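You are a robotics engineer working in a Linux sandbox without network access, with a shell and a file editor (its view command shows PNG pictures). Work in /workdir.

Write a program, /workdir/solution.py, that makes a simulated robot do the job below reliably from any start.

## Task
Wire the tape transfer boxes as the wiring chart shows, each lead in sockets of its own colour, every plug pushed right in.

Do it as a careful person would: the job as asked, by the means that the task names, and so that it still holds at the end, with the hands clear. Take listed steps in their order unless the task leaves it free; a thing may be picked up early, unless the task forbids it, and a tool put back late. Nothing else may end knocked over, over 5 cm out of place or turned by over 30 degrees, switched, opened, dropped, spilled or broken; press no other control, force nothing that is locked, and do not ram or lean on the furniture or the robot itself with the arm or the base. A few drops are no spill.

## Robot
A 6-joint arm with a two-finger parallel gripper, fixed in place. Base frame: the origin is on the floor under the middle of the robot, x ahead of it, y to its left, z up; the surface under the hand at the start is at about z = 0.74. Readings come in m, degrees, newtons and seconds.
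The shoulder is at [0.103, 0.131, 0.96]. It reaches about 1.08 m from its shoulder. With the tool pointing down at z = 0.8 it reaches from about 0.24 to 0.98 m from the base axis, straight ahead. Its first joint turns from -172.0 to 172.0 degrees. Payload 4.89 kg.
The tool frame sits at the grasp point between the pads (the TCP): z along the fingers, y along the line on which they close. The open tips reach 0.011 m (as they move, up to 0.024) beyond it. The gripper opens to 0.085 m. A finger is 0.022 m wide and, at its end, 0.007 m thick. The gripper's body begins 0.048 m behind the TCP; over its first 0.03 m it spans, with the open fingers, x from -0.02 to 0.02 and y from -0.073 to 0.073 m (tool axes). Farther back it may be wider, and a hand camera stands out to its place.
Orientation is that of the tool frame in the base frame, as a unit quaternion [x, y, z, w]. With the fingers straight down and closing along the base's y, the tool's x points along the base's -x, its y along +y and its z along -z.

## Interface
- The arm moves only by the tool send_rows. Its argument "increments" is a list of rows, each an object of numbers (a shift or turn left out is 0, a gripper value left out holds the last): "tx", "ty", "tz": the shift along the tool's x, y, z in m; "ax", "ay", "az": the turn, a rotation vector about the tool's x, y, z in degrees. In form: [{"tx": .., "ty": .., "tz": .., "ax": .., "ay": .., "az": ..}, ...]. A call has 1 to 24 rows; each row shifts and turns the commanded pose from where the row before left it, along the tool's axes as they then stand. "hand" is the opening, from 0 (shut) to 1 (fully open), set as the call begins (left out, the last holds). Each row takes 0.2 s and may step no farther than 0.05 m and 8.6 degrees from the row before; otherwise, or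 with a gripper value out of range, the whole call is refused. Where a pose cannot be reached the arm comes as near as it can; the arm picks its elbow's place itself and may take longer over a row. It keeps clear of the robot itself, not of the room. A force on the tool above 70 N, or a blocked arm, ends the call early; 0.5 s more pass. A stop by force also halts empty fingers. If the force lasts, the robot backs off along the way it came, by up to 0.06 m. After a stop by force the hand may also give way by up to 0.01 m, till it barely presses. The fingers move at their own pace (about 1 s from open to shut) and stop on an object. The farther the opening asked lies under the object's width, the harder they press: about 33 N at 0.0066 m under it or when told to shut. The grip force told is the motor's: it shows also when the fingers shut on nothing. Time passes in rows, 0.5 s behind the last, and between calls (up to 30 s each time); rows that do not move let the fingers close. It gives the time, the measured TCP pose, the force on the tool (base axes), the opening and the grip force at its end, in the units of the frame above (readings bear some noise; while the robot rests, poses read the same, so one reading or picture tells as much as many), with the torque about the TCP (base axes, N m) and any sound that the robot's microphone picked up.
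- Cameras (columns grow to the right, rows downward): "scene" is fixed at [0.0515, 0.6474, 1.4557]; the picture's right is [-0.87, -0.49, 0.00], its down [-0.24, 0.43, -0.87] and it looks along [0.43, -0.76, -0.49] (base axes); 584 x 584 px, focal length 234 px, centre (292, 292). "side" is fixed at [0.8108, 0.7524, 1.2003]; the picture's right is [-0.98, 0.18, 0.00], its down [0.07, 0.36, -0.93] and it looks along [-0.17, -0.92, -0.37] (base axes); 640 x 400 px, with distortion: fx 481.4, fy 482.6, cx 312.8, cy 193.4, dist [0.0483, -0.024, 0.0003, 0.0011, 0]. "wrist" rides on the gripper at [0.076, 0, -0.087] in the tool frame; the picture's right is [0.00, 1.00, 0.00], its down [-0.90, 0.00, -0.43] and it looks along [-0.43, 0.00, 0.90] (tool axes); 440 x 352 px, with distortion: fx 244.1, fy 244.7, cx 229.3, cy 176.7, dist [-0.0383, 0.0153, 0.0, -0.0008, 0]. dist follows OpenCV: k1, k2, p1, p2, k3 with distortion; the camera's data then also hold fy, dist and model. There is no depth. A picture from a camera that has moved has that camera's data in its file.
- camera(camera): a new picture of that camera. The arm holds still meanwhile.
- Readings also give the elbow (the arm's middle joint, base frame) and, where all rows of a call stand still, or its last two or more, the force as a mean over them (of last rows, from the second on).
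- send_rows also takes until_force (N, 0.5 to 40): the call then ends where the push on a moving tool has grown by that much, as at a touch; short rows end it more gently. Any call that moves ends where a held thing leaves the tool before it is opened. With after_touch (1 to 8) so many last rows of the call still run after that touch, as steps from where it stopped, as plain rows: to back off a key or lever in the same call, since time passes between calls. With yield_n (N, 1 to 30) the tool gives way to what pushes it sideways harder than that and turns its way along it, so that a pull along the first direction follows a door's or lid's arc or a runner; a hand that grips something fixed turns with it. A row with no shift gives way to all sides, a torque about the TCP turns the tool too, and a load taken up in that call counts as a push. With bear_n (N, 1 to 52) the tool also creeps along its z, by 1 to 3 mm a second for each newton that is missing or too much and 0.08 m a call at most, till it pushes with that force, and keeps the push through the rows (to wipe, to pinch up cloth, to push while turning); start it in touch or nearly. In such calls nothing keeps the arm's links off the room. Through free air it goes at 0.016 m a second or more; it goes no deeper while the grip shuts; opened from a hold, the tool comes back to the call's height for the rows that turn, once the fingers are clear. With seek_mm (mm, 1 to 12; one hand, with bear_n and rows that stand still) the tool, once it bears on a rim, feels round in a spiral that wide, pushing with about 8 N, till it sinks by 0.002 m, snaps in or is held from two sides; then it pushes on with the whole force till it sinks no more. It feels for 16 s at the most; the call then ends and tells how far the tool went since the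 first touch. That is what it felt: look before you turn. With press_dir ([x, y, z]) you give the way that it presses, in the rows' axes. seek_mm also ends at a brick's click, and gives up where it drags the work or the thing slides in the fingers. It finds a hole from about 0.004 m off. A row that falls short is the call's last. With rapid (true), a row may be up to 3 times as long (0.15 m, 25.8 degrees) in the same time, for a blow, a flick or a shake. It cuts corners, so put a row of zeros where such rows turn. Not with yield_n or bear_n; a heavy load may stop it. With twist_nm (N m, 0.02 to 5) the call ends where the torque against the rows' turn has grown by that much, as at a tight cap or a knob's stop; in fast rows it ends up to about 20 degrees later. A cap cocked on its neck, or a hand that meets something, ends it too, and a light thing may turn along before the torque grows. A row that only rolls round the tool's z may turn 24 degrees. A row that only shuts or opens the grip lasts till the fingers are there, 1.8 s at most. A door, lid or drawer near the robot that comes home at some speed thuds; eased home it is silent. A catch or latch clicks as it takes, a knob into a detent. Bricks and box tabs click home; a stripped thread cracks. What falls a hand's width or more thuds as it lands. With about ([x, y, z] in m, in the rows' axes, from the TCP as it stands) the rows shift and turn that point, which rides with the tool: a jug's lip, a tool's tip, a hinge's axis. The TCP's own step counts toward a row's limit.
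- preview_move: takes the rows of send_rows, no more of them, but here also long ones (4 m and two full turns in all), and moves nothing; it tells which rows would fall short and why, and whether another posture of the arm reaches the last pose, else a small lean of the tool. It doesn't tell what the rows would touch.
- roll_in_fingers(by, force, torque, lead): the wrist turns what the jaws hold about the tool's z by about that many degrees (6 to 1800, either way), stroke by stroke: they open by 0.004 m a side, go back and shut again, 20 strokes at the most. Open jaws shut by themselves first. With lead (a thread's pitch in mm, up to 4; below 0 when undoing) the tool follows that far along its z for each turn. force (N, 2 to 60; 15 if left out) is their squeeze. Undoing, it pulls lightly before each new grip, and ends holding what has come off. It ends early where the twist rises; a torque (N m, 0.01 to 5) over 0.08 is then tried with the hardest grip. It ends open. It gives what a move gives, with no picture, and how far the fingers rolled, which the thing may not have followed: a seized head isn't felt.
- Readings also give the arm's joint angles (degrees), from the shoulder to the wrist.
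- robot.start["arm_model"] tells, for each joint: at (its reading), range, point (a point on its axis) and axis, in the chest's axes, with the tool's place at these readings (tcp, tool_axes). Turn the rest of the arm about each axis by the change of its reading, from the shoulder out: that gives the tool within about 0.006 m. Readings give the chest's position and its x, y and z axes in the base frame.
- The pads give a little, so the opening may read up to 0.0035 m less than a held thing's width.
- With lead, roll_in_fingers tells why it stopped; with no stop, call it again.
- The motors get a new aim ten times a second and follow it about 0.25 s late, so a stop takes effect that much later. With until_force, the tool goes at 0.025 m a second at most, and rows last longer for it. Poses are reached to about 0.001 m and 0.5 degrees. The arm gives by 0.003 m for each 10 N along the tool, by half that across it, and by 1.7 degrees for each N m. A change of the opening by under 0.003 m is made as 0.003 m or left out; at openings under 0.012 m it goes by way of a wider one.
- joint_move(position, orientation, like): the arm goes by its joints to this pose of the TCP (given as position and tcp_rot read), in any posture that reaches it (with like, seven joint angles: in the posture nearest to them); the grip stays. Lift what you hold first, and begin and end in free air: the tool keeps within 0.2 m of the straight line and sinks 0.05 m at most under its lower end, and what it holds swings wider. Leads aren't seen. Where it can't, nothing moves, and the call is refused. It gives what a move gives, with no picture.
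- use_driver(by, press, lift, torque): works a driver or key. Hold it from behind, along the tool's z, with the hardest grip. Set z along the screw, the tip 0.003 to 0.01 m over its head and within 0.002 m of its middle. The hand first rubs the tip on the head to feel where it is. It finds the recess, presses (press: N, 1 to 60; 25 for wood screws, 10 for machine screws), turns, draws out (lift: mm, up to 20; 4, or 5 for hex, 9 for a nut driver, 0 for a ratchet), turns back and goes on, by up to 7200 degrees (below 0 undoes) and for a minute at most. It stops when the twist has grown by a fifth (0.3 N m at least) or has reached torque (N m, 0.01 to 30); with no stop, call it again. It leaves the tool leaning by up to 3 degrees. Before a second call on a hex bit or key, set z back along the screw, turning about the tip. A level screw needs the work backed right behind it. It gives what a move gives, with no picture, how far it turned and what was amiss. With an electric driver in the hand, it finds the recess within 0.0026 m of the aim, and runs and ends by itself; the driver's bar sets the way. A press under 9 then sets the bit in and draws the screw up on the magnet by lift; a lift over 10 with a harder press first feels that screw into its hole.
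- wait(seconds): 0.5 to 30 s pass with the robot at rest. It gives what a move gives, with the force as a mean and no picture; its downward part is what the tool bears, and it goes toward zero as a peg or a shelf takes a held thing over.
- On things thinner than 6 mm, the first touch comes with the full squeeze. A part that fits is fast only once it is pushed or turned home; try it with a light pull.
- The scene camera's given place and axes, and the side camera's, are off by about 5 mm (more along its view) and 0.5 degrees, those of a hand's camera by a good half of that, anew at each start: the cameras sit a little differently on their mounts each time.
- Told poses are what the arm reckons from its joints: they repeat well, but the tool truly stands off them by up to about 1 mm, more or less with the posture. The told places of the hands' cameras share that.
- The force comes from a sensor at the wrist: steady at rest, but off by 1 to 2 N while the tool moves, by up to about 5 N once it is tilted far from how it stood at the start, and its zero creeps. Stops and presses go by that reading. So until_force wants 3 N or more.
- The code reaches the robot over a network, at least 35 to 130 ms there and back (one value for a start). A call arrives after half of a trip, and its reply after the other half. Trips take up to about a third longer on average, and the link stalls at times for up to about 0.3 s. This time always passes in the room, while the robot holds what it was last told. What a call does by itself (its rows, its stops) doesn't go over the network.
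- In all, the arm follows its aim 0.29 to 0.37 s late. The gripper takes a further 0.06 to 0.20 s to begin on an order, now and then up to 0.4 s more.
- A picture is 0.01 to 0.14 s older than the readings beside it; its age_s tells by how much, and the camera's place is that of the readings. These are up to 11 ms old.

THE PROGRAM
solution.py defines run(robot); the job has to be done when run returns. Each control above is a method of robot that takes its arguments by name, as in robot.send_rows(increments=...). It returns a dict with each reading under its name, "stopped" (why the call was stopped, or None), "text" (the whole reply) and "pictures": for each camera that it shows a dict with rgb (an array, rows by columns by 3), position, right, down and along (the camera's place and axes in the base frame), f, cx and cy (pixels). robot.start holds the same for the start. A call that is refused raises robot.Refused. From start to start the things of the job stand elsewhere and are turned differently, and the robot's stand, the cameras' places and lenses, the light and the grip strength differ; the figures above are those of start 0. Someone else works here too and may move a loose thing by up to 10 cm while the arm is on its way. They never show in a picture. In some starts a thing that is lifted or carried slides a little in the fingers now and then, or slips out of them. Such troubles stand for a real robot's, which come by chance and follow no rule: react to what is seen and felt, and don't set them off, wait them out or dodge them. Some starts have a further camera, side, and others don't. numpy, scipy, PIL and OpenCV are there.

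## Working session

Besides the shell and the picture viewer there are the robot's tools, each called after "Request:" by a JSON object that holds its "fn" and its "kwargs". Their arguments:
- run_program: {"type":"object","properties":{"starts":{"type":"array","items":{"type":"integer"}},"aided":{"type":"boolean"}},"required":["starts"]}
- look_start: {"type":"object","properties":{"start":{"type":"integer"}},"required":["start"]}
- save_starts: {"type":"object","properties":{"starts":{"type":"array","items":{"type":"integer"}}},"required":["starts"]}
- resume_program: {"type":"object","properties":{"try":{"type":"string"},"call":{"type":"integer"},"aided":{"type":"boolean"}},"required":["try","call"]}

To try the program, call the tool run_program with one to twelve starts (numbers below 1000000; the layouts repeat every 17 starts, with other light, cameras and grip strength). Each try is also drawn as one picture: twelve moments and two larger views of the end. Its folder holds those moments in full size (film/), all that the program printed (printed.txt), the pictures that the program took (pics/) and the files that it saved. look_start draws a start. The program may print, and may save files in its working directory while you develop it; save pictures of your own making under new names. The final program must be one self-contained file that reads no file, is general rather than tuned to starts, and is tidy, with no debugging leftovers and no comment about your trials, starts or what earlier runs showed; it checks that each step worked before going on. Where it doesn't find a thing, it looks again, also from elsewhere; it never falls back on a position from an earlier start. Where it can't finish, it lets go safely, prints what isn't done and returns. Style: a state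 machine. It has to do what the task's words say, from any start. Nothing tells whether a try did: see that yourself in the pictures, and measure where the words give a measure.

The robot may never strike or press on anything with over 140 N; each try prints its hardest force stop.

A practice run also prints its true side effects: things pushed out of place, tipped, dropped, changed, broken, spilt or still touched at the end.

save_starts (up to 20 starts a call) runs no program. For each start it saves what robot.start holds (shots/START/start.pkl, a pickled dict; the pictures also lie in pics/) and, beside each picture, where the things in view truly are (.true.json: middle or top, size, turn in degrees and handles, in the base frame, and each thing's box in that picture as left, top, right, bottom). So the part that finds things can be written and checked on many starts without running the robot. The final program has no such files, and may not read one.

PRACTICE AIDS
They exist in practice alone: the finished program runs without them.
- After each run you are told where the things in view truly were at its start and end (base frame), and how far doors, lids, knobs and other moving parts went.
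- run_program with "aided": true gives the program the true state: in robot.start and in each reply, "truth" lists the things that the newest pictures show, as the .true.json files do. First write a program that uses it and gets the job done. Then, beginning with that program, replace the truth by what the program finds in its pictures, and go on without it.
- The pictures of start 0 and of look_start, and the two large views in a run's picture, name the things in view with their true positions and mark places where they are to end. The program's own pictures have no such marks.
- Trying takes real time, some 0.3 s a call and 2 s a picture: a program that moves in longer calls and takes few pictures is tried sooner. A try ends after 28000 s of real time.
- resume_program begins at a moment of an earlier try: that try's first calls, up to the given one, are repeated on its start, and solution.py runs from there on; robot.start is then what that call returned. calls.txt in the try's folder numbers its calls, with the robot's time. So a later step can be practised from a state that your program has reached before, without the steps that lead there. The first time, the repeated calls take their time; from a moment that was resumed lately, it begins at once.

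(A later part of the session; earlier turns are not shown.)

```bash
cd /workdir && wc -l src/*.py dev/*.py && cat src/00_head.py src/10_arm.py
```

```text
   72 src/00_head.py
  208 src/10_arm.py
  110 src/20_bench.py
   44 src/30_chart.py
  330 src/40_leads.py
  182 src/50_plan.py
  322 src/60_job.py
   18 dev/e1.py
   25 dev/geo.py
   10 dev/hv.py
   44 dev/kin.py
   38 dev/lg.py
   53 dev/lib.py
   48 dev/loc.py
   24 dev/m1.py
   15 dev/mont.py
   60 dev/mot.py
   35 dev/rec.py
   30 dev/resume.py
   12 dev/rl.py
    7 dev/sv.py
   19 dev/t1.py
   24 dev/t2.py
   11 dev/t3.py
   19 dev/t_cal.py
 1760 total
"""Wire the tape transfer boxes as the wiring chart shows.

All planning is done in the bench frame: x into the boxes (0 on their fronts),
y to the left along them, z up from the bench top. Lengths are in metres and
angles in degrees.
"""
import collections
import functools
import itertools
from dataclasses import dataclass

import cv2
import numpy as np
from scipy.optimize import least_squares
from scipy.spatial.distance import cdist
from scipy.spatial.transform import Rotation, Slerp

AHEAD, LEFT, UP = np.eye(3)
YELLOW, WHITE, RED = COLOURS = ("yellow", "white", "red")

# The row of boxes: sockets from left to right, and their places along the row.
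BENCH_TOP = 0.74
BENCH_FRONT, BENCH_LEFT, BENCH_RIGHT = -0.35, 0.52, -0.385
BOX_HEIGHT, SCREEN_HEIGHT, SCREEN_FROM = 0.095, 0.17, -0.205
CHART_X = 0.135
SOCKET_Z = 0.040
HOLE_SEEN_LOW = 0.001                       # seen from above, a hole looks this much lower
SOCKET_COLOURS = (YELLOW, WHITE, RED, YELLOW, YELLOW, WHITE, RED, WHITE, RED,
                  YELLOW, WHITE, RED, YELLOW, WHITE, YELLOW, WHITE)
SOCKET_Y = np.array([471, 427, 383, 299, 255, 193, 149, 105, 61,
                     0, -44, -88, -132, -176, -256, -300]) / 1000

# A lead. Places on a plug are measured from the middle of its body towards its pin.
PLUG_TIP, PLUG_SHOULDER, PLUG_TAIL, PLUG_RADIUS = 0.0285, -0.013, -0.0215, 0.006
PIN_DEPTH = 0.014
CORD_LENGTH = 0.416
STRIDE = 0.006

# The hand, in the tool frame.
MAX_OPENING, READY_OPENING = 0.085, 0.024
GRIP_AT = np.array([0.0, 0.0, 0.0215])      # where the middle of a held plug is
PRESS_AT = np.array([-0.01, 0.0, 0.015])    # where the fingers' edges meet a plug's shoulder
GRIP_TILT, PRESS_TILT = 15.0, 3.0
STIFFNESS = 2700.0                          # of the arm, in N/m
CAMERA_AT = np.array([0.076, 0.0, -0.087])
CAMERA_PITCH = 25.5


def unit(v):
    return v / np.maximum(np.linalg.norm(v, axis=-1, keepdims=True), 1e-12)


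def heading(yaw):
    return np.array([np.cos(np.radians(yaw)), np.sin(np.radians(yaw)), 0.0])


def yaw_of(v):
    return float(np.degrees(np.arctan2(v[1], v[0])))


def wrap(angle):
    return (angle + 180.0) % 360.0 - 180.0


def turn(axis, angle):
    return cv2.Rodrigues(np.asarray(axis, float) * np.radians(angle))[0]


def tool_axes(yaw, tilt=0.0, roll=0.0):
    """The hand faces `yaw`, leans back by `tilt` and to its right by `roll`."""
    down = np.diag([-1.0, 1.0, -1.0])
    return turn(UP, yaw) @ turn(AHEAD, roll) @ turn(LEFT, -tilt) @ down


# ---------------------------------------------------------------- arm and camera

class Kinematics:
    """Tells which poses (base frame) the arm reaches."""

    def __init__(self, start):
        model = start["arm_model"]
        axes, origin = np.array(start["chest axes"]).T, np.array(start["chest position"])
        self.home, self.limits = np.radians(model["at"]), np.radians(model["range"])
        self.points = np.array(model["point"]) @ axes.T + origin
        self.axes = np.array(model["axis"]) @ axes.T
        self.tcp = axes @ model["tcp"] + origin
        self.tool = axes @ np.array(model["tool_axes"]).T

    def forward(self, joints):
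        rot, shift, axes, points = np.eye(3), np.zeros(3), [], []
        for axis, point, angle in zip(self.axes, self.points, joints - self.home):
            axes.append(rot @ axis)
            points.append(rot @ point + shift)
            step = cv2.Rodrigues(axis * angle)[0]
            shift, rot = shift + rot @ (point - step @ point), rot @ step
        return rot @ self.tcp + shift, rot @ self.tool, np.array(axes), np.array(points)

    def elbow_bend(self, position, rot):
        """The elbow's bend at this pose, or 0 if the pose is out of reach."""
        joints = self.home.copy()
        for _ in range(30):
            tcp, tool, axes, points = self.forward(joints)
            error = np.r_[position - tcp, 0.3 * cv2.Rodrigues(rot @ tool.T)[0].ravel()]
            if np.linalg.norm(error) < 3e-4:
                return float(np.degrees(joints[3]))
            jac = np.r_[np.cross(axes, tcp - points).T, 0.3 * axes.T]
            step = jac.T @ np.linalg.solve(jac @ jac.T + 1e-4 * np.eye(6), error)
            joints = np.clip(joints + step * min(1.0, 0.4 / np.abs(step).max()), *self.limits.T)
        return 0.0


def hand_fits(position, rot):
    """Whether the hand at this pose keeps off the boxes and the things right of the leads."""
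    corners = [(0.011, 0.019, 0.024), (0.011, 0.026, -0.014), (0.014, 0.044, -0.028), (0.02, 0.06, -0.048),
               (0.02, 0.06, -0.078), (0.038, 0.02, -0.08), (0.045, 0.03, -0.15)]
    points = [(a * x, b * y, z) for x, y, z in corners for a in (-1, 1) for b in (-1, 1)]
    x, y, z = (position + np.array(points + [CAMERA_AT + (0.02, b * 0.03, 0) for b in (-1, 1)]) @ rot.T).T
    return not np.any((x > -0.003) & (z < np.where(y < SCREEN_FROM, SCREEN_HEIGHT, BOX_HEIGHT))
                      | (y < BENCH_RIGHT) & (z < 0.05))


class View:
    """A wrist picture, freed of distortion, with its camera's pose in the bench frame."""

    def __init__(self, picture):
        self.lens = np.array([[picture["f"], 0, picture["cx"]],
                              [0, picture.get("fy", picture["f"]), picture["cy"]], [0, 0, 1]], float)
        raw = np.ascontiguousarray(picture["rgb"])
        maps = cv2.initUndistortRectifyMap(self.lens, np.array(picture.get("dist", np.zeros(5)), float),
                                           None, self.lens, raw.shape[1::-1], cv2.CV_32FC1)
        self.rgb = cv2.remap(raw, *maps, cv2.INTER_LANCZOS4, borderMode=cv2.BORDER_REPLICATE)
        u, _, vt = np.linalg.svd(np.array([picture[k] for k in ("right", "down", "along")], float))
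        self.rot = self.told_rot = u @ vt
        self.centre = self.told_centre = np.array(picture["position"], float)

    def place(self, axes, origin, mount):
        """Express the pose in the frame (axes, origin), with the mount's error taken out."""
        self.rot = cv2.Rodrigues(mount[:3])[0] @ self.told_rot @ axes
        self.centre = axes.T @ (self.told_centre + mount[3:] @ self.told_rot - origin)
        return self

    def project(self, points):
        local = (np.asarray(points) - self.centre) @ (self.lens @ self.rot).T
        return local[..., :2] / np.maximum(local[..., 2:], 1e-3)

    def on_plane(self, pixels, axis, level):
        """Where the pixels' rays meet the plane on which coordinate `axis` is `level`."""
        rays = np.insert(np.asarray(pixels, float), 2, 1.0, axis=-1) @ np.linalg.inv(self.lens).T @ self.rot
        return self.centre + rays * ((level - self.centre[axis]) / rays[..., axis, None])

    def clear(self, pixels):
        """Which pixels lie in the picture and are not hidden by the hand."""
        u, v = np.moveaxis(pixels, -1, 0)
        height, width = self.rgb.shape[:2]
        x, y = np.abs(u - self.lens[0, 2]) / self.lens[0, 0], (v - self.lens[1, 2]) / self.lens[1, 1]
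        hidden = (y > 0.05) & (x > 0.06) & (x < 0.23 + 0.7 * (y - 0.05)) | (y > 0.3)
        return (u > 1) & (v > 1) & (u < width - 2) & (v < height - 2) & ~hidden

    def resample(self, points, image=None):
        """The picture, or a map made from it, as seen at a grid of points."""
        return cv2.remap(self.rgb if image is None else image, self.project(points).astype(np.float32), None,
                         cv2.INTER_CUBIC, borderMode=cv2.BORDER_REPLICATE)


class Arm:
    """Moves the tool in the bench frame and keeps track of the commanded pose."""

    def __init__(self, robot):
        self.robot, self.reply = robot, robot.start
        self.kinematics = Kinematics(robot.start)
        self.axes, self.origin = np.eye(3), np.array([0.0, 0.0, BENCH_TOP])
        self.mount = np.zeros(6)
        self.sounds = collections.Counter()
        self.sync()

    @property
    def position(self):
        return self.axes.T @ (np.array(self.reply["position"]) - self.origin)

    @property
    def rot(self):
        return self.axes.T @ Rotation.from_quat(self.reply["tcp_rot"]).as_matrix()

    @property
    def force(self):
        return self.axes.T @ np.array(self.reply["contact_force"])

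    @property
    def opening(self):
        return self.reply["opening"]

    def sync(self):
        self.aim, self.aim_rot = self.position, self.rot

    def set_frame(self, axes, origin):
        self.aim = axes.T @ (self.axes @ self.aim + self.origin - origin)
        self.aim_rot = axes.T @ self.axes @ self.aim_rot
        self.axes, self.origin = axes, origin

    def bend(self, position, rot):
        return self.kinematics.elbow_bend(self.axes @ position + self.origin, self.axes @ rot)

    def rows_to(self, position, rot, step, swing):
        """Rows of a straight move from the commanded pose, which they advance."""
        twist = Rotation.from_matrix(self.aim_rot.T @ rot).as_rotvec(degrees=True)
        count = int(np.ceil(max(np.linalg.norm(position - self.aim) / step, np.linalg.norm(twist) / swing, 1e-9)))
        rows = []
        for i in range(count):
            axes = self.aim_rot @ Rotation.from_rotvec(twist * i / count, degrees=True).as_matrix()
            values = np.r_[axes.T @ (position - self.aim), twist] / count
            rows.append(dict(zip(("tx", "ty", "tz", "ax", "ay", "az"), map(float, values))))
        self.aim, self.aim_rot = np.array(position, float), rot
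        return rows

    def send(self, rows, opening=None, **options):
        """Run the rows; True if nothing stopped them."""
        if opening is not None:
            options["hand"] = float(np.clip(opening / MAX_OPENING, 0, 1))
        for first in range(0, len(rows), 24):
            self.reply = self.robot.send_rows(increments=rows[first:first + 24], **options)
            self.sounds.update(sound for sound in ("snap", "pop") if sound in str(self.reply.get("heard")))
            if self.reply["stopped"]:
                break
        if self.reply["stopped"] or not rows[-1]:
            self.sync()
        return not self.reply["stopped"]

    def set_opening(self, opening):
        self.send([{}], opening)

    def move(self, *poses, step=0.045, swing=8.0, rest=0, **options):
        """Go through the poses, each a position or a pair (position, axes)."""
        rows = []
        for pose in poses:
            position, rot = pose if isinstance(pose, tuple) else (pose, self.aim_rot)
            rows += self.rows_to(position, rot, step, swing)
        return self.send(rows + [{}] * rest, **options)

    def push(self, distance, force):
        """Push towards the boxes, giving way sideways, and ease off again."""
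        if self.move(self.aim + distance * AHEAD, step=0.002, until_force=force, yield_n=1.5):
            self.sync()
        reached, felt = self.position, -self.force[0]
        self.move(self.aim - (0.0005 + felt / STIFFNESS) * AHEAD, step=0.004, rest=1)
        return reached, felt

    def travel(self, position, rot, **options):
        """Go to a pose above the cords, and round the boxes where they are in the way."""
        between = Slerp([0, 1], Rotation.from_matrix([self.aim_rot, rot]))
        if all(hand_fits(self.aim + t * (position - self.aim), between(t).as_matrix()) for t in np.linspace(0.1, 0.9, 9)):
            return self.move((position, rot), **options)
        start, end = (np.array([min(p[0], -0.08), p[1], max(p[2], 0.11)]) for p in (self.aim, position))
        return self.move(start, (end, rot), position, **options)

    def view(self, picture=None):
        picture = picture or self.robot.camera(camera="wrist")["pictures"]["wrist"]
        return View(picture).place(self.axes, self.origin, self.mount)

    def reaches(self, position, rot):
        return self.bend(position, rot) > 22

    def viewpoint(self, target, distance, yaw, pitch, slant):
        rot = turn(AHEAD, slant) @ tool_axes(yaw, pitch - CAMERA_PITCH)
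        return target - distance * (rot @ turn(LEFT, -CAMERA_PITCH) @ UP) - rot @ CAMERA_AT, rot

    def look_at(self, target, distance, yaw, pitch, slants=(0,)):
        """Views of `target`, from `pitch` behind the vertical and each of `slants` to the right of it.

        Where that is out of reach, they slant further to the robot's side.
        """
        outward = np.sign(target[1] + (self.axes.T @ self.origin)[1])
        for extra in range(0, 55, 5):
            poses = [self.viewpoint(np.array(target), distance, yaw, pitch, slant + outward * extra) for slant in slants]
            if all(self.reaches(*pose) for pose in poses):
                break
        views = []
        for pose in poses:
            self.travel(*pose, rest=1, opening=READY_OPENING)
            views.append(self.view())
        return views
```

```bash
cd /workdir && cat src/20_bench.py src/30_chart.py
```

```text
# ---------------------------------------------------------------- the boxes

def colour_strength(rgb):
    """How strongly each pixel shows each of the three colours."""
    r, g, b = rgb.astype(np.float32).transpose(2, 0, 1)
    low, high = np.minimum(np.minimum(r, g), b), np.maximum(np.maximum(r, g), b)
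    return {YELLOW: np.minimum(r, g) - b,
            RED: r - np.maximum(g, b) - np.maximum(g - b, 0),
            WHITE: low - 0.5 * (high - low)}


def round_spots(view):
    """Small round spots of colour, placed at the sockets' height: (points, colours)."""
    points, colours = [], []
    for colour, strength in colour_strength(view.rgb).items():
        spot = cv2.GaussianBlur(strength, (0, 0), 2.2) - cv2.GaussianBlur(strength, (0, 0), 5)
        smooth = cv2.GaussianBlur(strength, (0, 0), 3)
        xx, yy, xy = (cv2.Sobel(smooth, -1, *order) for order in ((2, 0), (0, 2), (1, 1)))
        peak = (spot == cv2.dilate(spot, np.ones((9, 9)))) & (spot > (12 if colour == WHITE else 4))
        pixels = np.argwhere(peak & (xx * yy - xy * xy > 0.13 * (xx + yy) ** 2))[:, ::-1]
        if len(pixels):
            points += list(view.on_plane(pixels, 2, SOCKET_Z)[:, :2])
            colours += [colour] * len(pixels)
    return np.array(points).reshape(-1, 2), np.array(colours)


def match_socket_row(view):
    """Find the row of sockets in a view: (sockets matched, origin, yaw), or None if in doubt."""
    points, colours = round_spots(view)
    wanted = np.array(SOCKET_COLOURS)
    same = wanted[:, None] == colours[None]
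    fits = []
    for i, j in itertools.permutations(range(len(points)), 2):
        if colours[i] == WHITE or not 0.06 < np.linalg.norm(points[i] - points[j]) < 0.35:
            continue
        left = unit(points[i] - points[j])
        ahead = np.array([left[1], -left[0]])
        across, along = (points - points[i]) @ ahead, (points - points[i]) @ left
        near = np.abs(across) < 0.008
        if near.sum() < 4 or ahead @ (points[i] - view.centre[:2]) < 0:
            continue
        for k in np.flatnonzero(same[:, i]):
            miss = np.hypot(along[near] - (SOCKET_Y - SOCKET_Y[k])[:, None], across[near])
            miss = np.where(same[:, near], miss, 1.0).min(1)
            fits.append((np.maximum(0, 1 - (miss / 0.01) ** 2).sum(), points[i] - left * SOCKET_Y[k], yaw_of(ahead)))
    if not fits:
        return None
    score, origin, yaw = max(fits, key=lambda fit: fit[0])
    rival = max((s for s, o, y in fits if np.linalg.norm(o - origin) > 0.03 or abs(wrap(y - yaw)) > 10), default=0)
    return (score, origin, yaw) if score > max(6.5, rival + 2) else None


def upright_grid(x, ys, zs):
    """Points on a plane parallel to the box fronts: a row for each z, a column for each y."""
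    y, z = np.meshgrid(ys, zs)
    return np.stack([np.full_like(y, x), y, z], -1)


def see_socket(view, place, reach):
    """The pixel of the socket's hole within `reach` of `place`, or None."""
    cell, radius = 0.0004, 17
    if not view.clear(view.project(place + 0.012 * np.array([LEFT, -LEFT, UP, -UP]))).all():
        return None
    half = radius + round(reach / cell)
    steps = np.arange(-half, half + 1) * cell
    patch = view.resample(upright_grid(place[0], place[1] + steps, place[2] + steps))[..., 0].astype(np.float32)
    distance = np.hypot(*np.mgrid[-radius:radius + 1, -radius:radius + 1]).astype(np.float32)
    disc = distance <= radius
    ring = np.clip((distance - 4) / 5, 0, 1)
    ring = (ring - ring[disc].mean()) * disc
    inner = np.s_[radius:-radius, radius:-radius]
    contrast = cv2.filter2D(patch, -1, ring / np.linalg.norm(ring))[inner]
    total, squares = (cv2.filter2D(p, -1, disc.astype(np.float32))[inner] for p in (patch, patch * patch))
    likeness = contrast / np.sqrt(squares - total ** 2 / disc.sum() + 25 * disc.sum())
    row, col = np.unravel_index(np.argmax(contrast * likeness * (likeness > 0)), contrast.shape)
    if likeness[row, col] < 0.7 or not (0 < row < len(contrast) - 1 and 0 < col < len(contrast) - 1):
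        return None
    shift = [at + 0.5 * (a - c) / min(a - 2 * b + c, -1e-6) - (half - radius) for at, (a, b, c) in
             ((col, contrast[row, col - 1:col + 2]), (row, contrast[row - 1:row + 2, col]))]
    return view.project(place + cell * np.array([0.0, *shift]))


def survey_sockets(arm, views, sockets):
    """Fit the bench frame, the camera's mounting error and the sockets' places to the views.

    Sets the first two in `arm`; returns the places and how often each socket was seen.
    """
    seen = [(view, k, see_socket(view, sockets[k], 0.008)) for view in views for k in range(len(sockets))
            if np.linalg.norm(sockets[k] - view.centre) < 0.33]
    seen = [entry for entry in seen if entry[2] is not None]

    def unpack(p):
        places = np.c_[p[26:], SOCKET_Y + p[10:26], np.full(len(sockets), SOCKET_Z)]
        return arm.axes @ turn(UP, np.degrees(p[3])), arm.origin + p[:3], p[4:10], places

    def errors(p):
        axes, origin, mount, places = unpack(p)
        for view in views:
            view.place(axes, origin, mount)
        misses = [(view.project(places[k] - HOLE_SEEN_LOW * UP) - pixel) / 0.4 for view, k, pixel in seen]
        return np.r_[np.ravel(misses), p[:4] / 0.03, p[4:7] / 0.006, p[7:10] / 0.003, p[10:] / 0.002]

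    fit = least_squares(errors, np.r_[np.zeros(4), arm.mount, np.zeros(2 * len(sockets))],
                        loss="soft_l1", x_scale=0.002).x
    miss = np.linalg.norm(errors(fit)[:2 * len(seen)].reshape(-1, 2), axis=1)
    axes, origin, arm.mount, places = unpack(fit)
    arm.set_frame(axes, origin)
    return places, np.bincount(np.array([k for _, k, _ in seen], int)[miss < 4], minlength=len(sockets))


# ---------------------------------------------------------------- the wiring chart

def shifted(image, columns):
    out = np.zeros_like(image)
    out[:, :image.shape[1] - columns] = image[:, columns:]
    return out


def read_chart(view):
    """The pairs of sockets that the chart joins, or None if it can't be read.

    The chart draws the socket row to scale, and a line that drops from each socket's dot,
    runs across and rises to its partner. It is read at a pixel to the millimetre.
    """
    chart = view.resample(upright_grid(CHART_X, np.arange(0.55, -0.35, -0.001), np.arange(0.36, 0.08, -0.001)))
    dot = cv2.getStructuringElement(cv2.MORPH_ELLIPSE, (7, 7))
    dots = {}
    for colour, strength in colour_strength(chart).items():
        solid = cv2.morphologyEx(strength, cv2.MORPH_OPEN, dot)
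        dots[colour] = np.sqrt(np.maximum(cv2.GaussianBlur(solid, (0, 0), 3) - cv2.GaussianBlur(solid, (0, 0), 8), 0))
    best = (0.0, None, None)
    for scale in np.arange(520, 800, 2):
        offsets = np.round((SOCKET_Y[0] - SOCKET_Y) * scale).astype(int)
        fit = sum(shifted(dots[colour], offset) for colour, offset in zip(SOCKET_COLOURS, offsets))[:-110]
        row, first = np.unravel_index(np.argmax(fit), fit.shape)
        if fit[row, first] > best[0] and first + offsets[-1] < fit.shape[1]:
            best = (fit[row, first], row, first + offsets)
    _, row, columns = best
    if row is None or sum(dots[colour][row, at] > 2 for colour, at in zip(SOCKET_COLOURS, columns)) < 14:
        return None

    blue = cv2.GaussianBlur(chart[..., 2].astype(np.float32), (0, 0), 0.7)
    paper = cv2.morphologyEx(blue, cv2.MORPH_CLOSE, np.ones((15, 15)))
    darkness = cv2.dilate(1 - blue / (paper + 1), np.ones((7, 7)))[row + 22:]
    for ink in (darkness > level for level in (0.16, 0.11, 0.22, 0.08)):
        depths = [int(np.argmin(ink[:, at])) - 6 for at in columns]
        pairs = [(i, j) for i, j in itertools.combinations(range(len(columns)), 2)
                 if SOCKET_COLOURS[i] == SOCKET_COLOURS[j] and min(depths[i], depths[j]) >= 0
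                 and abs(depths[i] - depths[j]) <= 4 and ink[(depths[i] + depths[j]) // 2, columns[i]:columns[j]].all()]
        if sorted(k for pair in pairs for k in pair) == list(range(len(columns))):
            return pairs
    return None
```

```bash
cd /workdir && cat src/40_leads.py
```

```text
# ---------------------------------------------------------------- plugs and cords

@dataclass(eq=False)
class Plug:
    colour: str
    centre: np.ndarray          # the middle of its body
    axis: np.ndarray            # towards its pin
    score: float = 1.0          # how well the pictures show it; 0 if only its cord tells where it is
    socket: int = None

    def at(self, along):
        return self.centre + np.multiply.outer(along, self.axis)

    @property
    def yaw(self):
        return yaw_of(self.axis)

    @property
    def pitch(self):
        return float(np.degrees(np.arcsin(self.axis[2])))

    def same_as(self, other):
        return (self.colour == other.colour and np.linalg.norm(self.centre - other.centre) < 0.008
                and self.axis @ other.axis > 0.95)


@dataclass(eq=False)
class Lead:
    plugs: tuple
    cord: np.ndarray            # points from the first plug to the second
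    cost: float                 # how badly the pictures bear it out
    margin: float = np.inf      # how much worse they bear out any other pairing

    @property
    def colour(self):
        return self.plugs[0].colour

    @property
    def loose(self):
        return [plug for plug in self.plugs if plug.socket is None]

    @property
    def doubtful(self):
        return self.margin < 12 or any(plug.score < 0.65 for plug in self.plugs)


class Tints:
    """How much of each lead colour a view shows over the bench top, from 0 to about 1."""

    def __init__(self, view):
        def greyness(rgb):
            return (0.7 * rgb[..., 0] + 0.3 * rgb[..., 2] + 20) / (rgb[..., 1] + 20)

        self.view = view
        pixels = np.mgrid[:view.rgb.shape[0], :view.rgb.shape[1]][::-1].transpose(1, 2, 0)
        x, y, _ = view.on_plane(pixels, 2, 0.0).transpose(2, 0, 1)
        self.valid = (view.clear(pixels) & (x < 0.002) & (y > BENCH_RIGHT - 0.005)).astype(np.float32)
        top = np.median(view.rgb[(self.valid > 0) & (y < BENCH_LEFT)], axis=0).astype(np.float32)
        scale = view.lens[0, 0] / view.centre[2]
        ground = np.maximum(cv2.medianBlur(view.rgb, int(0.055 * scale) | 1),
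                            cv2.morphologyEx(view.rgb, cv2.MORPH_OPEN, np.ones((int(0.028 * scale) | 1,) * 2)))
        rgb, ground = view.rgb.astype(np.float32), ground.astype(np.float32)
        r, g, b = ((rgb - ground) / top).transpose(2, 0, 1)
        bright = np.maximum(np.minimum(r + b - g, 1.3 * b), 0)
        yellow = np.maximum(g - b, 0) / 0.65
        red = np.maximum(r - g - 0.35 * np.abs(g - b) - 0.3 * bright, 0) / 0.7
        plain = np.clip(2 - cv2.dilate(np.maximum(red, yellow), np.ones((5, 5))) / 0.2, 0, 1)
        grey = np.clip(cv2.GaussianBlur(greyness(rgb) - greyness(ground), (0, 0), 0.6), 0, 0.12)
        white = (bright * np.clip(2 - red / 0.2, 0, 1) + 5 * grey * plain) / np.clip(2 * (255 / top.mean() - 1), 0.35, 0.9)
        self.maps = {YELLOW: np.minimum(yellow, 1.1), RED: np.minimum(red, 1.1), WHITE: np.minimum(white, 1.1)}

    def sample(self, points, image):
        return cv2.remap(image, self.view.project(points).astype(np.float32), None, cv2.INTER_LINEAR)


class Volume:
    """The space over the bench top, with the colour that several views agree on at each place."""

    CORNER = np.array([-0.45, -0.48, 0.002])
    CELL = np.array([0.0015, 0.0015, 0.004])
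    SHAPE = (300, 760, 15)

    def __init__(self, tints):
        total = np.zeros((self.SHAPE[2], *self.SHAPE[:2], 4), np.float32)
        for tint in tints:
            view = tint.view
            layers = np.dstack([np.minimum(tint.maps[colour] / 0.7, 1) for colour in COLOURS] + [tint.valid])
            layers[..., :3] *= layers[..., 3:]
            first, last = np.clip((view.centre[1] + np.array([-0.4, 0.4]) - self.CORNER[1]) / self.CELL[1],
                                  0, self.SHAPE[1]).astype(int)
            for level in range(self.SHAPE[2]):
                corner = self.CORNER + self.CELL * (0, first, level) - view.centre
                warp = view.lens @ view.rot @ np.c_[LEFT * self.CELL, AHEAD * self.CELL, corner]
                total[level, :, first:last] += cv2.warpPerspective(
                    layers, warp, (last - first, self.SHAPE[0]), flags=cv2.INTER_LINEAR | cv2.WARP_INVERSE_MAP)
        self.seen = total[..., 3] > 0.5
        self.seen[:, -4:] = True
        total[:, -4:] = 0
        self.tint = {colour: total[..., k] / np.maximum(total[..., 3], 1) for k, colour in enumerate(COLOURS)}

    def index(self, points):
        cells = np.clip(np.rint((points - self.CORNER) / self.CELL).astype(int), 0, np.array(self.SHAPE) - 1)
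        return cells[..., 2], cells[..., 0], cells[..., 1]

    def shows(self, plug):
        """Whether the back of a plug and the start of its cord show, as far as they are in view."""
        index = self.index(plug.at(np.linspace(-0.008, -0.03, 8)))
        return np.where(self.seen[index], self.tint[plug.colour][index], 1).mean() > 0.25

    def lumps(self, colour):
        """Places that are about as thick as a plug and of this colour, the thickest first."""
        thick = np.array([cv2.blur(level, (7, 7)) - 0.5 * cv2.blur(level, (21, 21)) for level in self.tint[colour]])
        best = thick.max(0)
        rows, columns = np.nonzero((best == cv2.dilate(best, np.ones((9, 9)))) & (best > 0.3))
        places = self.CORNER + self.CELL * np.c_[rows, columns, thick[:, rows, columns].argmax(0)]
        return places[np.argsort(-best[rows, columns])]


@functools.cache
def plug_outline(colour):
    """Places (along, across) on and round a plug, and how much of its colour each should show."""
    along, across = np.mgrid[-36:36.1:0.25, -16:16.1:0.25]
    radius = np.interp(along, [-21.6, -21.5, -13.1, -13, 13, 13.1, 16.5, 16.6, 28.5, 28.6],
                       [2, 2.75, 4, 6, 6, 4.5, 4.5, 1.6, 1.6, 0])
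    shade = (np.abs(across) < radius) * np.where(along > 13, 0.45 * (colour == WHITE), 1.0)
    chosen = np.s_[40:-40:8, 24:-24:8]
    return along[chosen].ravel() / 1000, across[chosen].ravel() / 1000, cv2.GaussianBlur(shade, (0, 0), 4)[chosen].ravel()


def plug_points(view, poses):
    """The places of the outline, facing the view, for plugs at these poses (x, y, z, yaw, pitch)."""
    along, across, _ = plug_outline(WHITE)
    yaw, pitch = np.radians(poses[:, 3:].T)
    axes = np.c_[np.cos(yaw) * np.cos(pitch), np.sin(yaw) * np.cos(pitch), np.sin(pitch)]
    sideways = unit(np.cross(axes, poses[:, :3] - view.centre))
    return poses[:, None, :3] + along[:, None] * axes[:, None] + across[:, None] * sideways[:, None]


def in_sight(tint, points, others):
    """Which points the view shows, apart from those in line with other plugs."""
    seen, rays = tint.sample(points[None], tint.valid)[0] > 0.99, unit(points - tint.view.centre)
    for other in others:
        spine = other.at(np.linspace(-0.016, 0.01, 7)) - tint.view.centre
        seen &= np.linalg.norm(np.cross(rays[:, None], spine), axis=-1).min(1) > 0.0075
    return seen


def fit_plug(tints, colour, place, yaws, others=(), slide=0.012):
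    """The plug that best matches the views near `place` and one of `yaws`, or None if they don't show the place."""
    shown = [tint for tint in tints if in_sight(tint, place + 0.009 * np.array([AHEAD, -AHEAD, LEFT, -LEFT]), ()).all()]
    tints = sorted(shown, key=lambda tint: np.linalg.norm(tint.view.centre - place))[:3]
    if not tints:
        return None
    if len(tints) == 1:
        place = tints[0].view.on_plane(tints[0].view.project(place), 2, PLUG_RADIUS)
    others = [other for other in others if np.linalg.norm(other.centre - place) < 0.06]
    outline = plug_outline(colour)[2]
    poses = np.array([[*(place + s * heading(yaw)), yaw, 0] for yaw in yaws for s in np.arange(-slide, slide + 0.001, 0.004)])
    pose = poses[np.argmax(sum(tint.sample(plug_points(tint.view, poses), tint.maps[colour]) @ (outline - outline.mean())
                               for tint in tints))]
    steps = np.diag([0.0005, 0.0005, 0.0008, 1.5, 2.0])
    for _ in range(10):
        leeway = np.array([0.012, 20]) / (40 if len(tints) == 1 or pose[2] < 0.004 else 1)
        slopes, misses, scores = [steps[[2, 4]] / leeway[:, None]], [(pose[[2, 4]] - (PLUG_RADIUS, 0)) / leeway], []
        for tint in tints:
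            points = plug_points(tint.view, np.r_[[pose], pose + steps, pose - steps])
            seen, valid = tint.sample(points, tint.maps[colour]), in_sight(tint, points[0], others)
            (gain, floor), *_ = np.linalg.lstsq(np.c_[outline, np.ones(len(outline))] * valid[:, None], seen[0] * valid, rcond=None)
            gain = max(gain, 0.3)
            miss = (seen[0] - floor) / gain - outline
            weight = valid / np.hypot(0.3, miss)
            slopes.append(((seen[1:6] - seen[6:]) * weight / (2 * gain)).T)
            misses.append(miss * weight)
            likeness = 1 - np.minimum(miss ** 2, 0.3) @ valid / max(valid.sum(), 1) / outline.var()
            scores.append(likeness * min(1, gain / 0.5) * min(1, outline @ valid / outline.sum() / 0.6))
        change = np.linalg.lstsq(np.concatenate(slopes), -np.concatenate(misses), rcond=None)[0]
        pose = pose + steps @ np.clip(1.3 * change, -5, 5)
        if np.abs(change).max() < 0.05:
            break
    return Plug(colour, pose[:3], turn(UP, pose[3]) @ turn(LEFT, -pose[4]) @ AHEAD, float(np.mean(scores)))


def fit_twins(tints, plug):
    """Two plugs side by side, where they match the views better than this one does."""
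    aside = 0.0065 * heading(plug.yaw + 90)
    twins = [Plug(plug.colour, np.r_[plug.centre[:2], PLUG_RADIUS] + side * aside, plug.axis) for side in (1, -1)]
    for _ in range(5):
        a, b = twins
        twins = [b, fit_plug(tints, a.colour, a.centre, a.yaw + np.array([-15, 0, 15]), [b], 0.016) or a]
    a, b = twins
    return twins if min(a.score, b.score) > plug.score + 0.05 and np.linalg.norm(a.centre - b.centre) > 0.0105 else []


def follow_cord(volume, plug, length):
    """Follow the cord from a plug, by a beam search.

    For each stride it gives the candidates' (points, directions, costs, parents).
    """
    tint = volume.tint[plug.colour]
    bends, climbs = (grid.ravel() for grid in np.meshgrid(np.radians([-24, -15, -8, -3, 0, 3, 8, 15, 24]),
                                                          [0.0, -0.003, 0.003]))
    effort = 2.0 * bends ** 2 + 25 * np.abs(climbs)
    points, yaws, costs = plug.at(PLUG_TAIL)[None], np.radians([plug.yaw + 180]), np.zeros(1)
    strides = [(points, yaws, costs, [0])]
    while len(strides) * STRIDE < length:
        yaws = (yaws[:, None] + bends).ravel()
        parents = np.repeat(np.arange(len(points)), len(bends))
        points = points[parents] + np.c_[STRIDE * np.cos(yaws), STRIDE * np.sin(yaws), np.tile(climbs, len(points))]
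        points[:, 2] = np.clip(points[:, 2], 0.002, 0.058)
        index = volume.index(points)
        costs = (costs[:, None] + effort).ravel() + 1 - np.where(volume.seen[index], tint[index], 0.6) + 2 * points[:, 2]
        order = np.argsort(costs)
        cells = np.floor(np.c_[points / (0.004, 0.004, 0.005), yaws % (2 * np.pi) / 0.3][order]) @ (1, 1e3, 1e6, 1e8)
        keep = order[np.sort(np.unique(cells, return_index=True)[1])[:400]]
        points, yaws, costs = points[keep], yaws[keep], costs[keep]
        strides.append((points, yaws, costs, parents[keep]))
    return strides


def cord_path(strides, count, index):
    """The points that lead to candidate `index` after `count` strides."""
    points = []
    for candidates, _, _, parents in strides[count::-1]:
        points.append(candidates[index])
        index = parents[index]
    return points[::-1]


def join_cords(first, second):
    """The best way in which two followed cords meet head on, at a lead's length: (points, cost)."""
    half, best = round(CORD_LENGTH / 2 / STRIDE), (np.inf,)
    for n, m in ((half + k // 2, half + (k + 1) // 2) for k in range(-4, 5)):
        (p, a, c, _), (q, b, d, _) = first[n], second[m]
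        gap = cdist(p / (0.004, 0.004, 0.012), q / (0.004, 0.004, 0.012))
        costs = c[:, None] + d + gap + 5 * (1 + np.cos(a[:, None] - b)) + (((n + m) * STRIDE - CORD_LENGTH) / 0.01) ** 2
        best = min(best, (costs.min(), n, m, *np.unravel_index(costs.argmin(), costs.shape)))
    cost, n, m, i, j = best
    return np.array(cord_path(first, n, i) + cord_path(second, m, j)[::-1]), float(cost)


def lead_to_hidden_plug(volume, plug):
    """The lead from this plug, supposing that the other one is hidden where the cord ends."""
    strides = follow_cord(volume, plug, CORD_LENGTH)
    costs = strides[-1][2]
    cord = np.array(cord_path(strides, len(strides) - 1, costs.argmin()))
    axis = heading(yaw_of(cord[-1] - cord[-4]))
    return Lead((plug, Plug(plug.colour, cord[-1] - PLUG_TAIL * axis, axis, 0.0)), cord, float(costs.min()))


def loose_plugs(tints, volume, colour, seated, count):
    """The plugs of a colour that lie about, with a few doubtful ones, the surest first."""
    def apart(place, plugs, distance):
        return all(np.linalg.norm(place - plug.centre) > distance for plug in plugs)

    def doubt(plug):
        return follow_cord(volume, plug, 0.06)[-1][2].min() - 10 * plug.score

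    def surest(candidates):
        chosen = []
        for plug in sorted(candidates, key=lambda plug: -plug.score):
            chosen += [plug] if apart(plug.centre, chosen, 0.0105) and apart(plug.centre, seated, 0.022) else []
        return chosen[:count + 2]

    found, tries = [], 0
    for place in volume.lumps(colour):
        if tries < 3 * count + 8 and apart(place, seated, 0.024) and apart(place, found, 0.008):
            tries += 1
            plug = fit_plug(tints, colour, place, range(0, 360, 15))
            if plug and plug.score > 0.15:
                found.append(min(plug, fit_plug(tints, colour, plug.centre, [plug.yaw + 180]) or plug, key=doubt))
    found = surest(found)
    if sum(plug.score > 0.8 for plug in found) < count:
        found = surest(found + [twin for plug in found if plug.score < 0.8 for twin in fit_twins(tints, plug)])
        found = surest([plug if plug.score > 0.8 else
                        fit_plug(tints, colour, plug.centre, [plug.yaw], [other for other in found + seated if other is not plug
                                                                          and other.score > 0.5], 0.0) or plug for plug in found])
    return [plug for plug in found if plug.score > 0.3]


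def pairings(plugs, options, count):
    """All choices of up to `count` of the possible leads that share no plug and leave out no seated one."""
    if not plugs:
        yield []
        return
    if plugs[0].socket is None:
        yield from pairings(plugs[1:], options, count)
    for lead in options if count else ():
        if lead.plugs[0] is plugs[0] and (lead.plugs[1] in plugs or not lead.plugs[1].score):
            for rest in pairings([plug for plug in plugs if plug not in lead.plugs], options, count - 1):
                yield [lead] + rest


def find_leads(tints, volume, seated, chart, earlier, ignored):
    """Find the loose plugs, and tell by the cords which plugs belong together.

    `earlier` are the leads as last known; a lead is likelier where it lies much as it did.
    """
    @functools.cache
    def followed(plug):
        return follow_cord(volume, plug, CORD_LENGTH / 2 + 0.03)

    @functools.cache
    def misfit(lead):
        moved = min((sum(min(np.linalg.norm(new.centre - old.centre) / 0.06, 1) for new, old in zip(lead.plugs, ends))
                     for known in earlier if known.colour == lead.colour
                     for ends in (known.plugs, known.plugs[::-1])), default=0)
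        return min(lead.cost, 60) + 8 * moved - 30 - sum(30 * plug.score or -10 for plug in lead.plugs)

    def joined(a, b):
        return Lead((a, b), *join_cords(followed(a), followed(b)))

    leads = [joined(seated[i], seated[j]) for i, j in chart if i in seated and j in seated]
    for colour in COLOURS:
        done = [plug for lead in leads if lead.colour == colour for plug in lead.plugs]
        plugs = [plug for plug in seated.values() if plug.colour == colour and plug not in done]
        wanted = SOCKET_COLOURS.count(colour) - len(done)
        if wanted:
            plugs += [plug for plug in loose_plugs(tints, volume, colour, done + plugs, wanted - len(plugs))
                      if not ignored(plug)]
        options = [joined(a, b) for a, b in itertools.combinations(plugs, 2) if b.socket is None]
        options += [lead_to_hidden_plug(volume, plug) for plug in plugs if plug.score > 0.65
                    and not any(plug in lead.plugs and misfit(lead) < -55 for lead in options)]
        choices = sorted(((sum(map(misfit, choice)), choice) for choice in pairings(plugs, options, wanted // 2)),
                         key=lambda entry: entry[0])
        for lead in choices[0][1] if choices else ():
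            lead.margin = next((total for total, choice in choices if lead not in choice), np.inf) - choices[0][0]
            leads.append(lead)
    return leads
```

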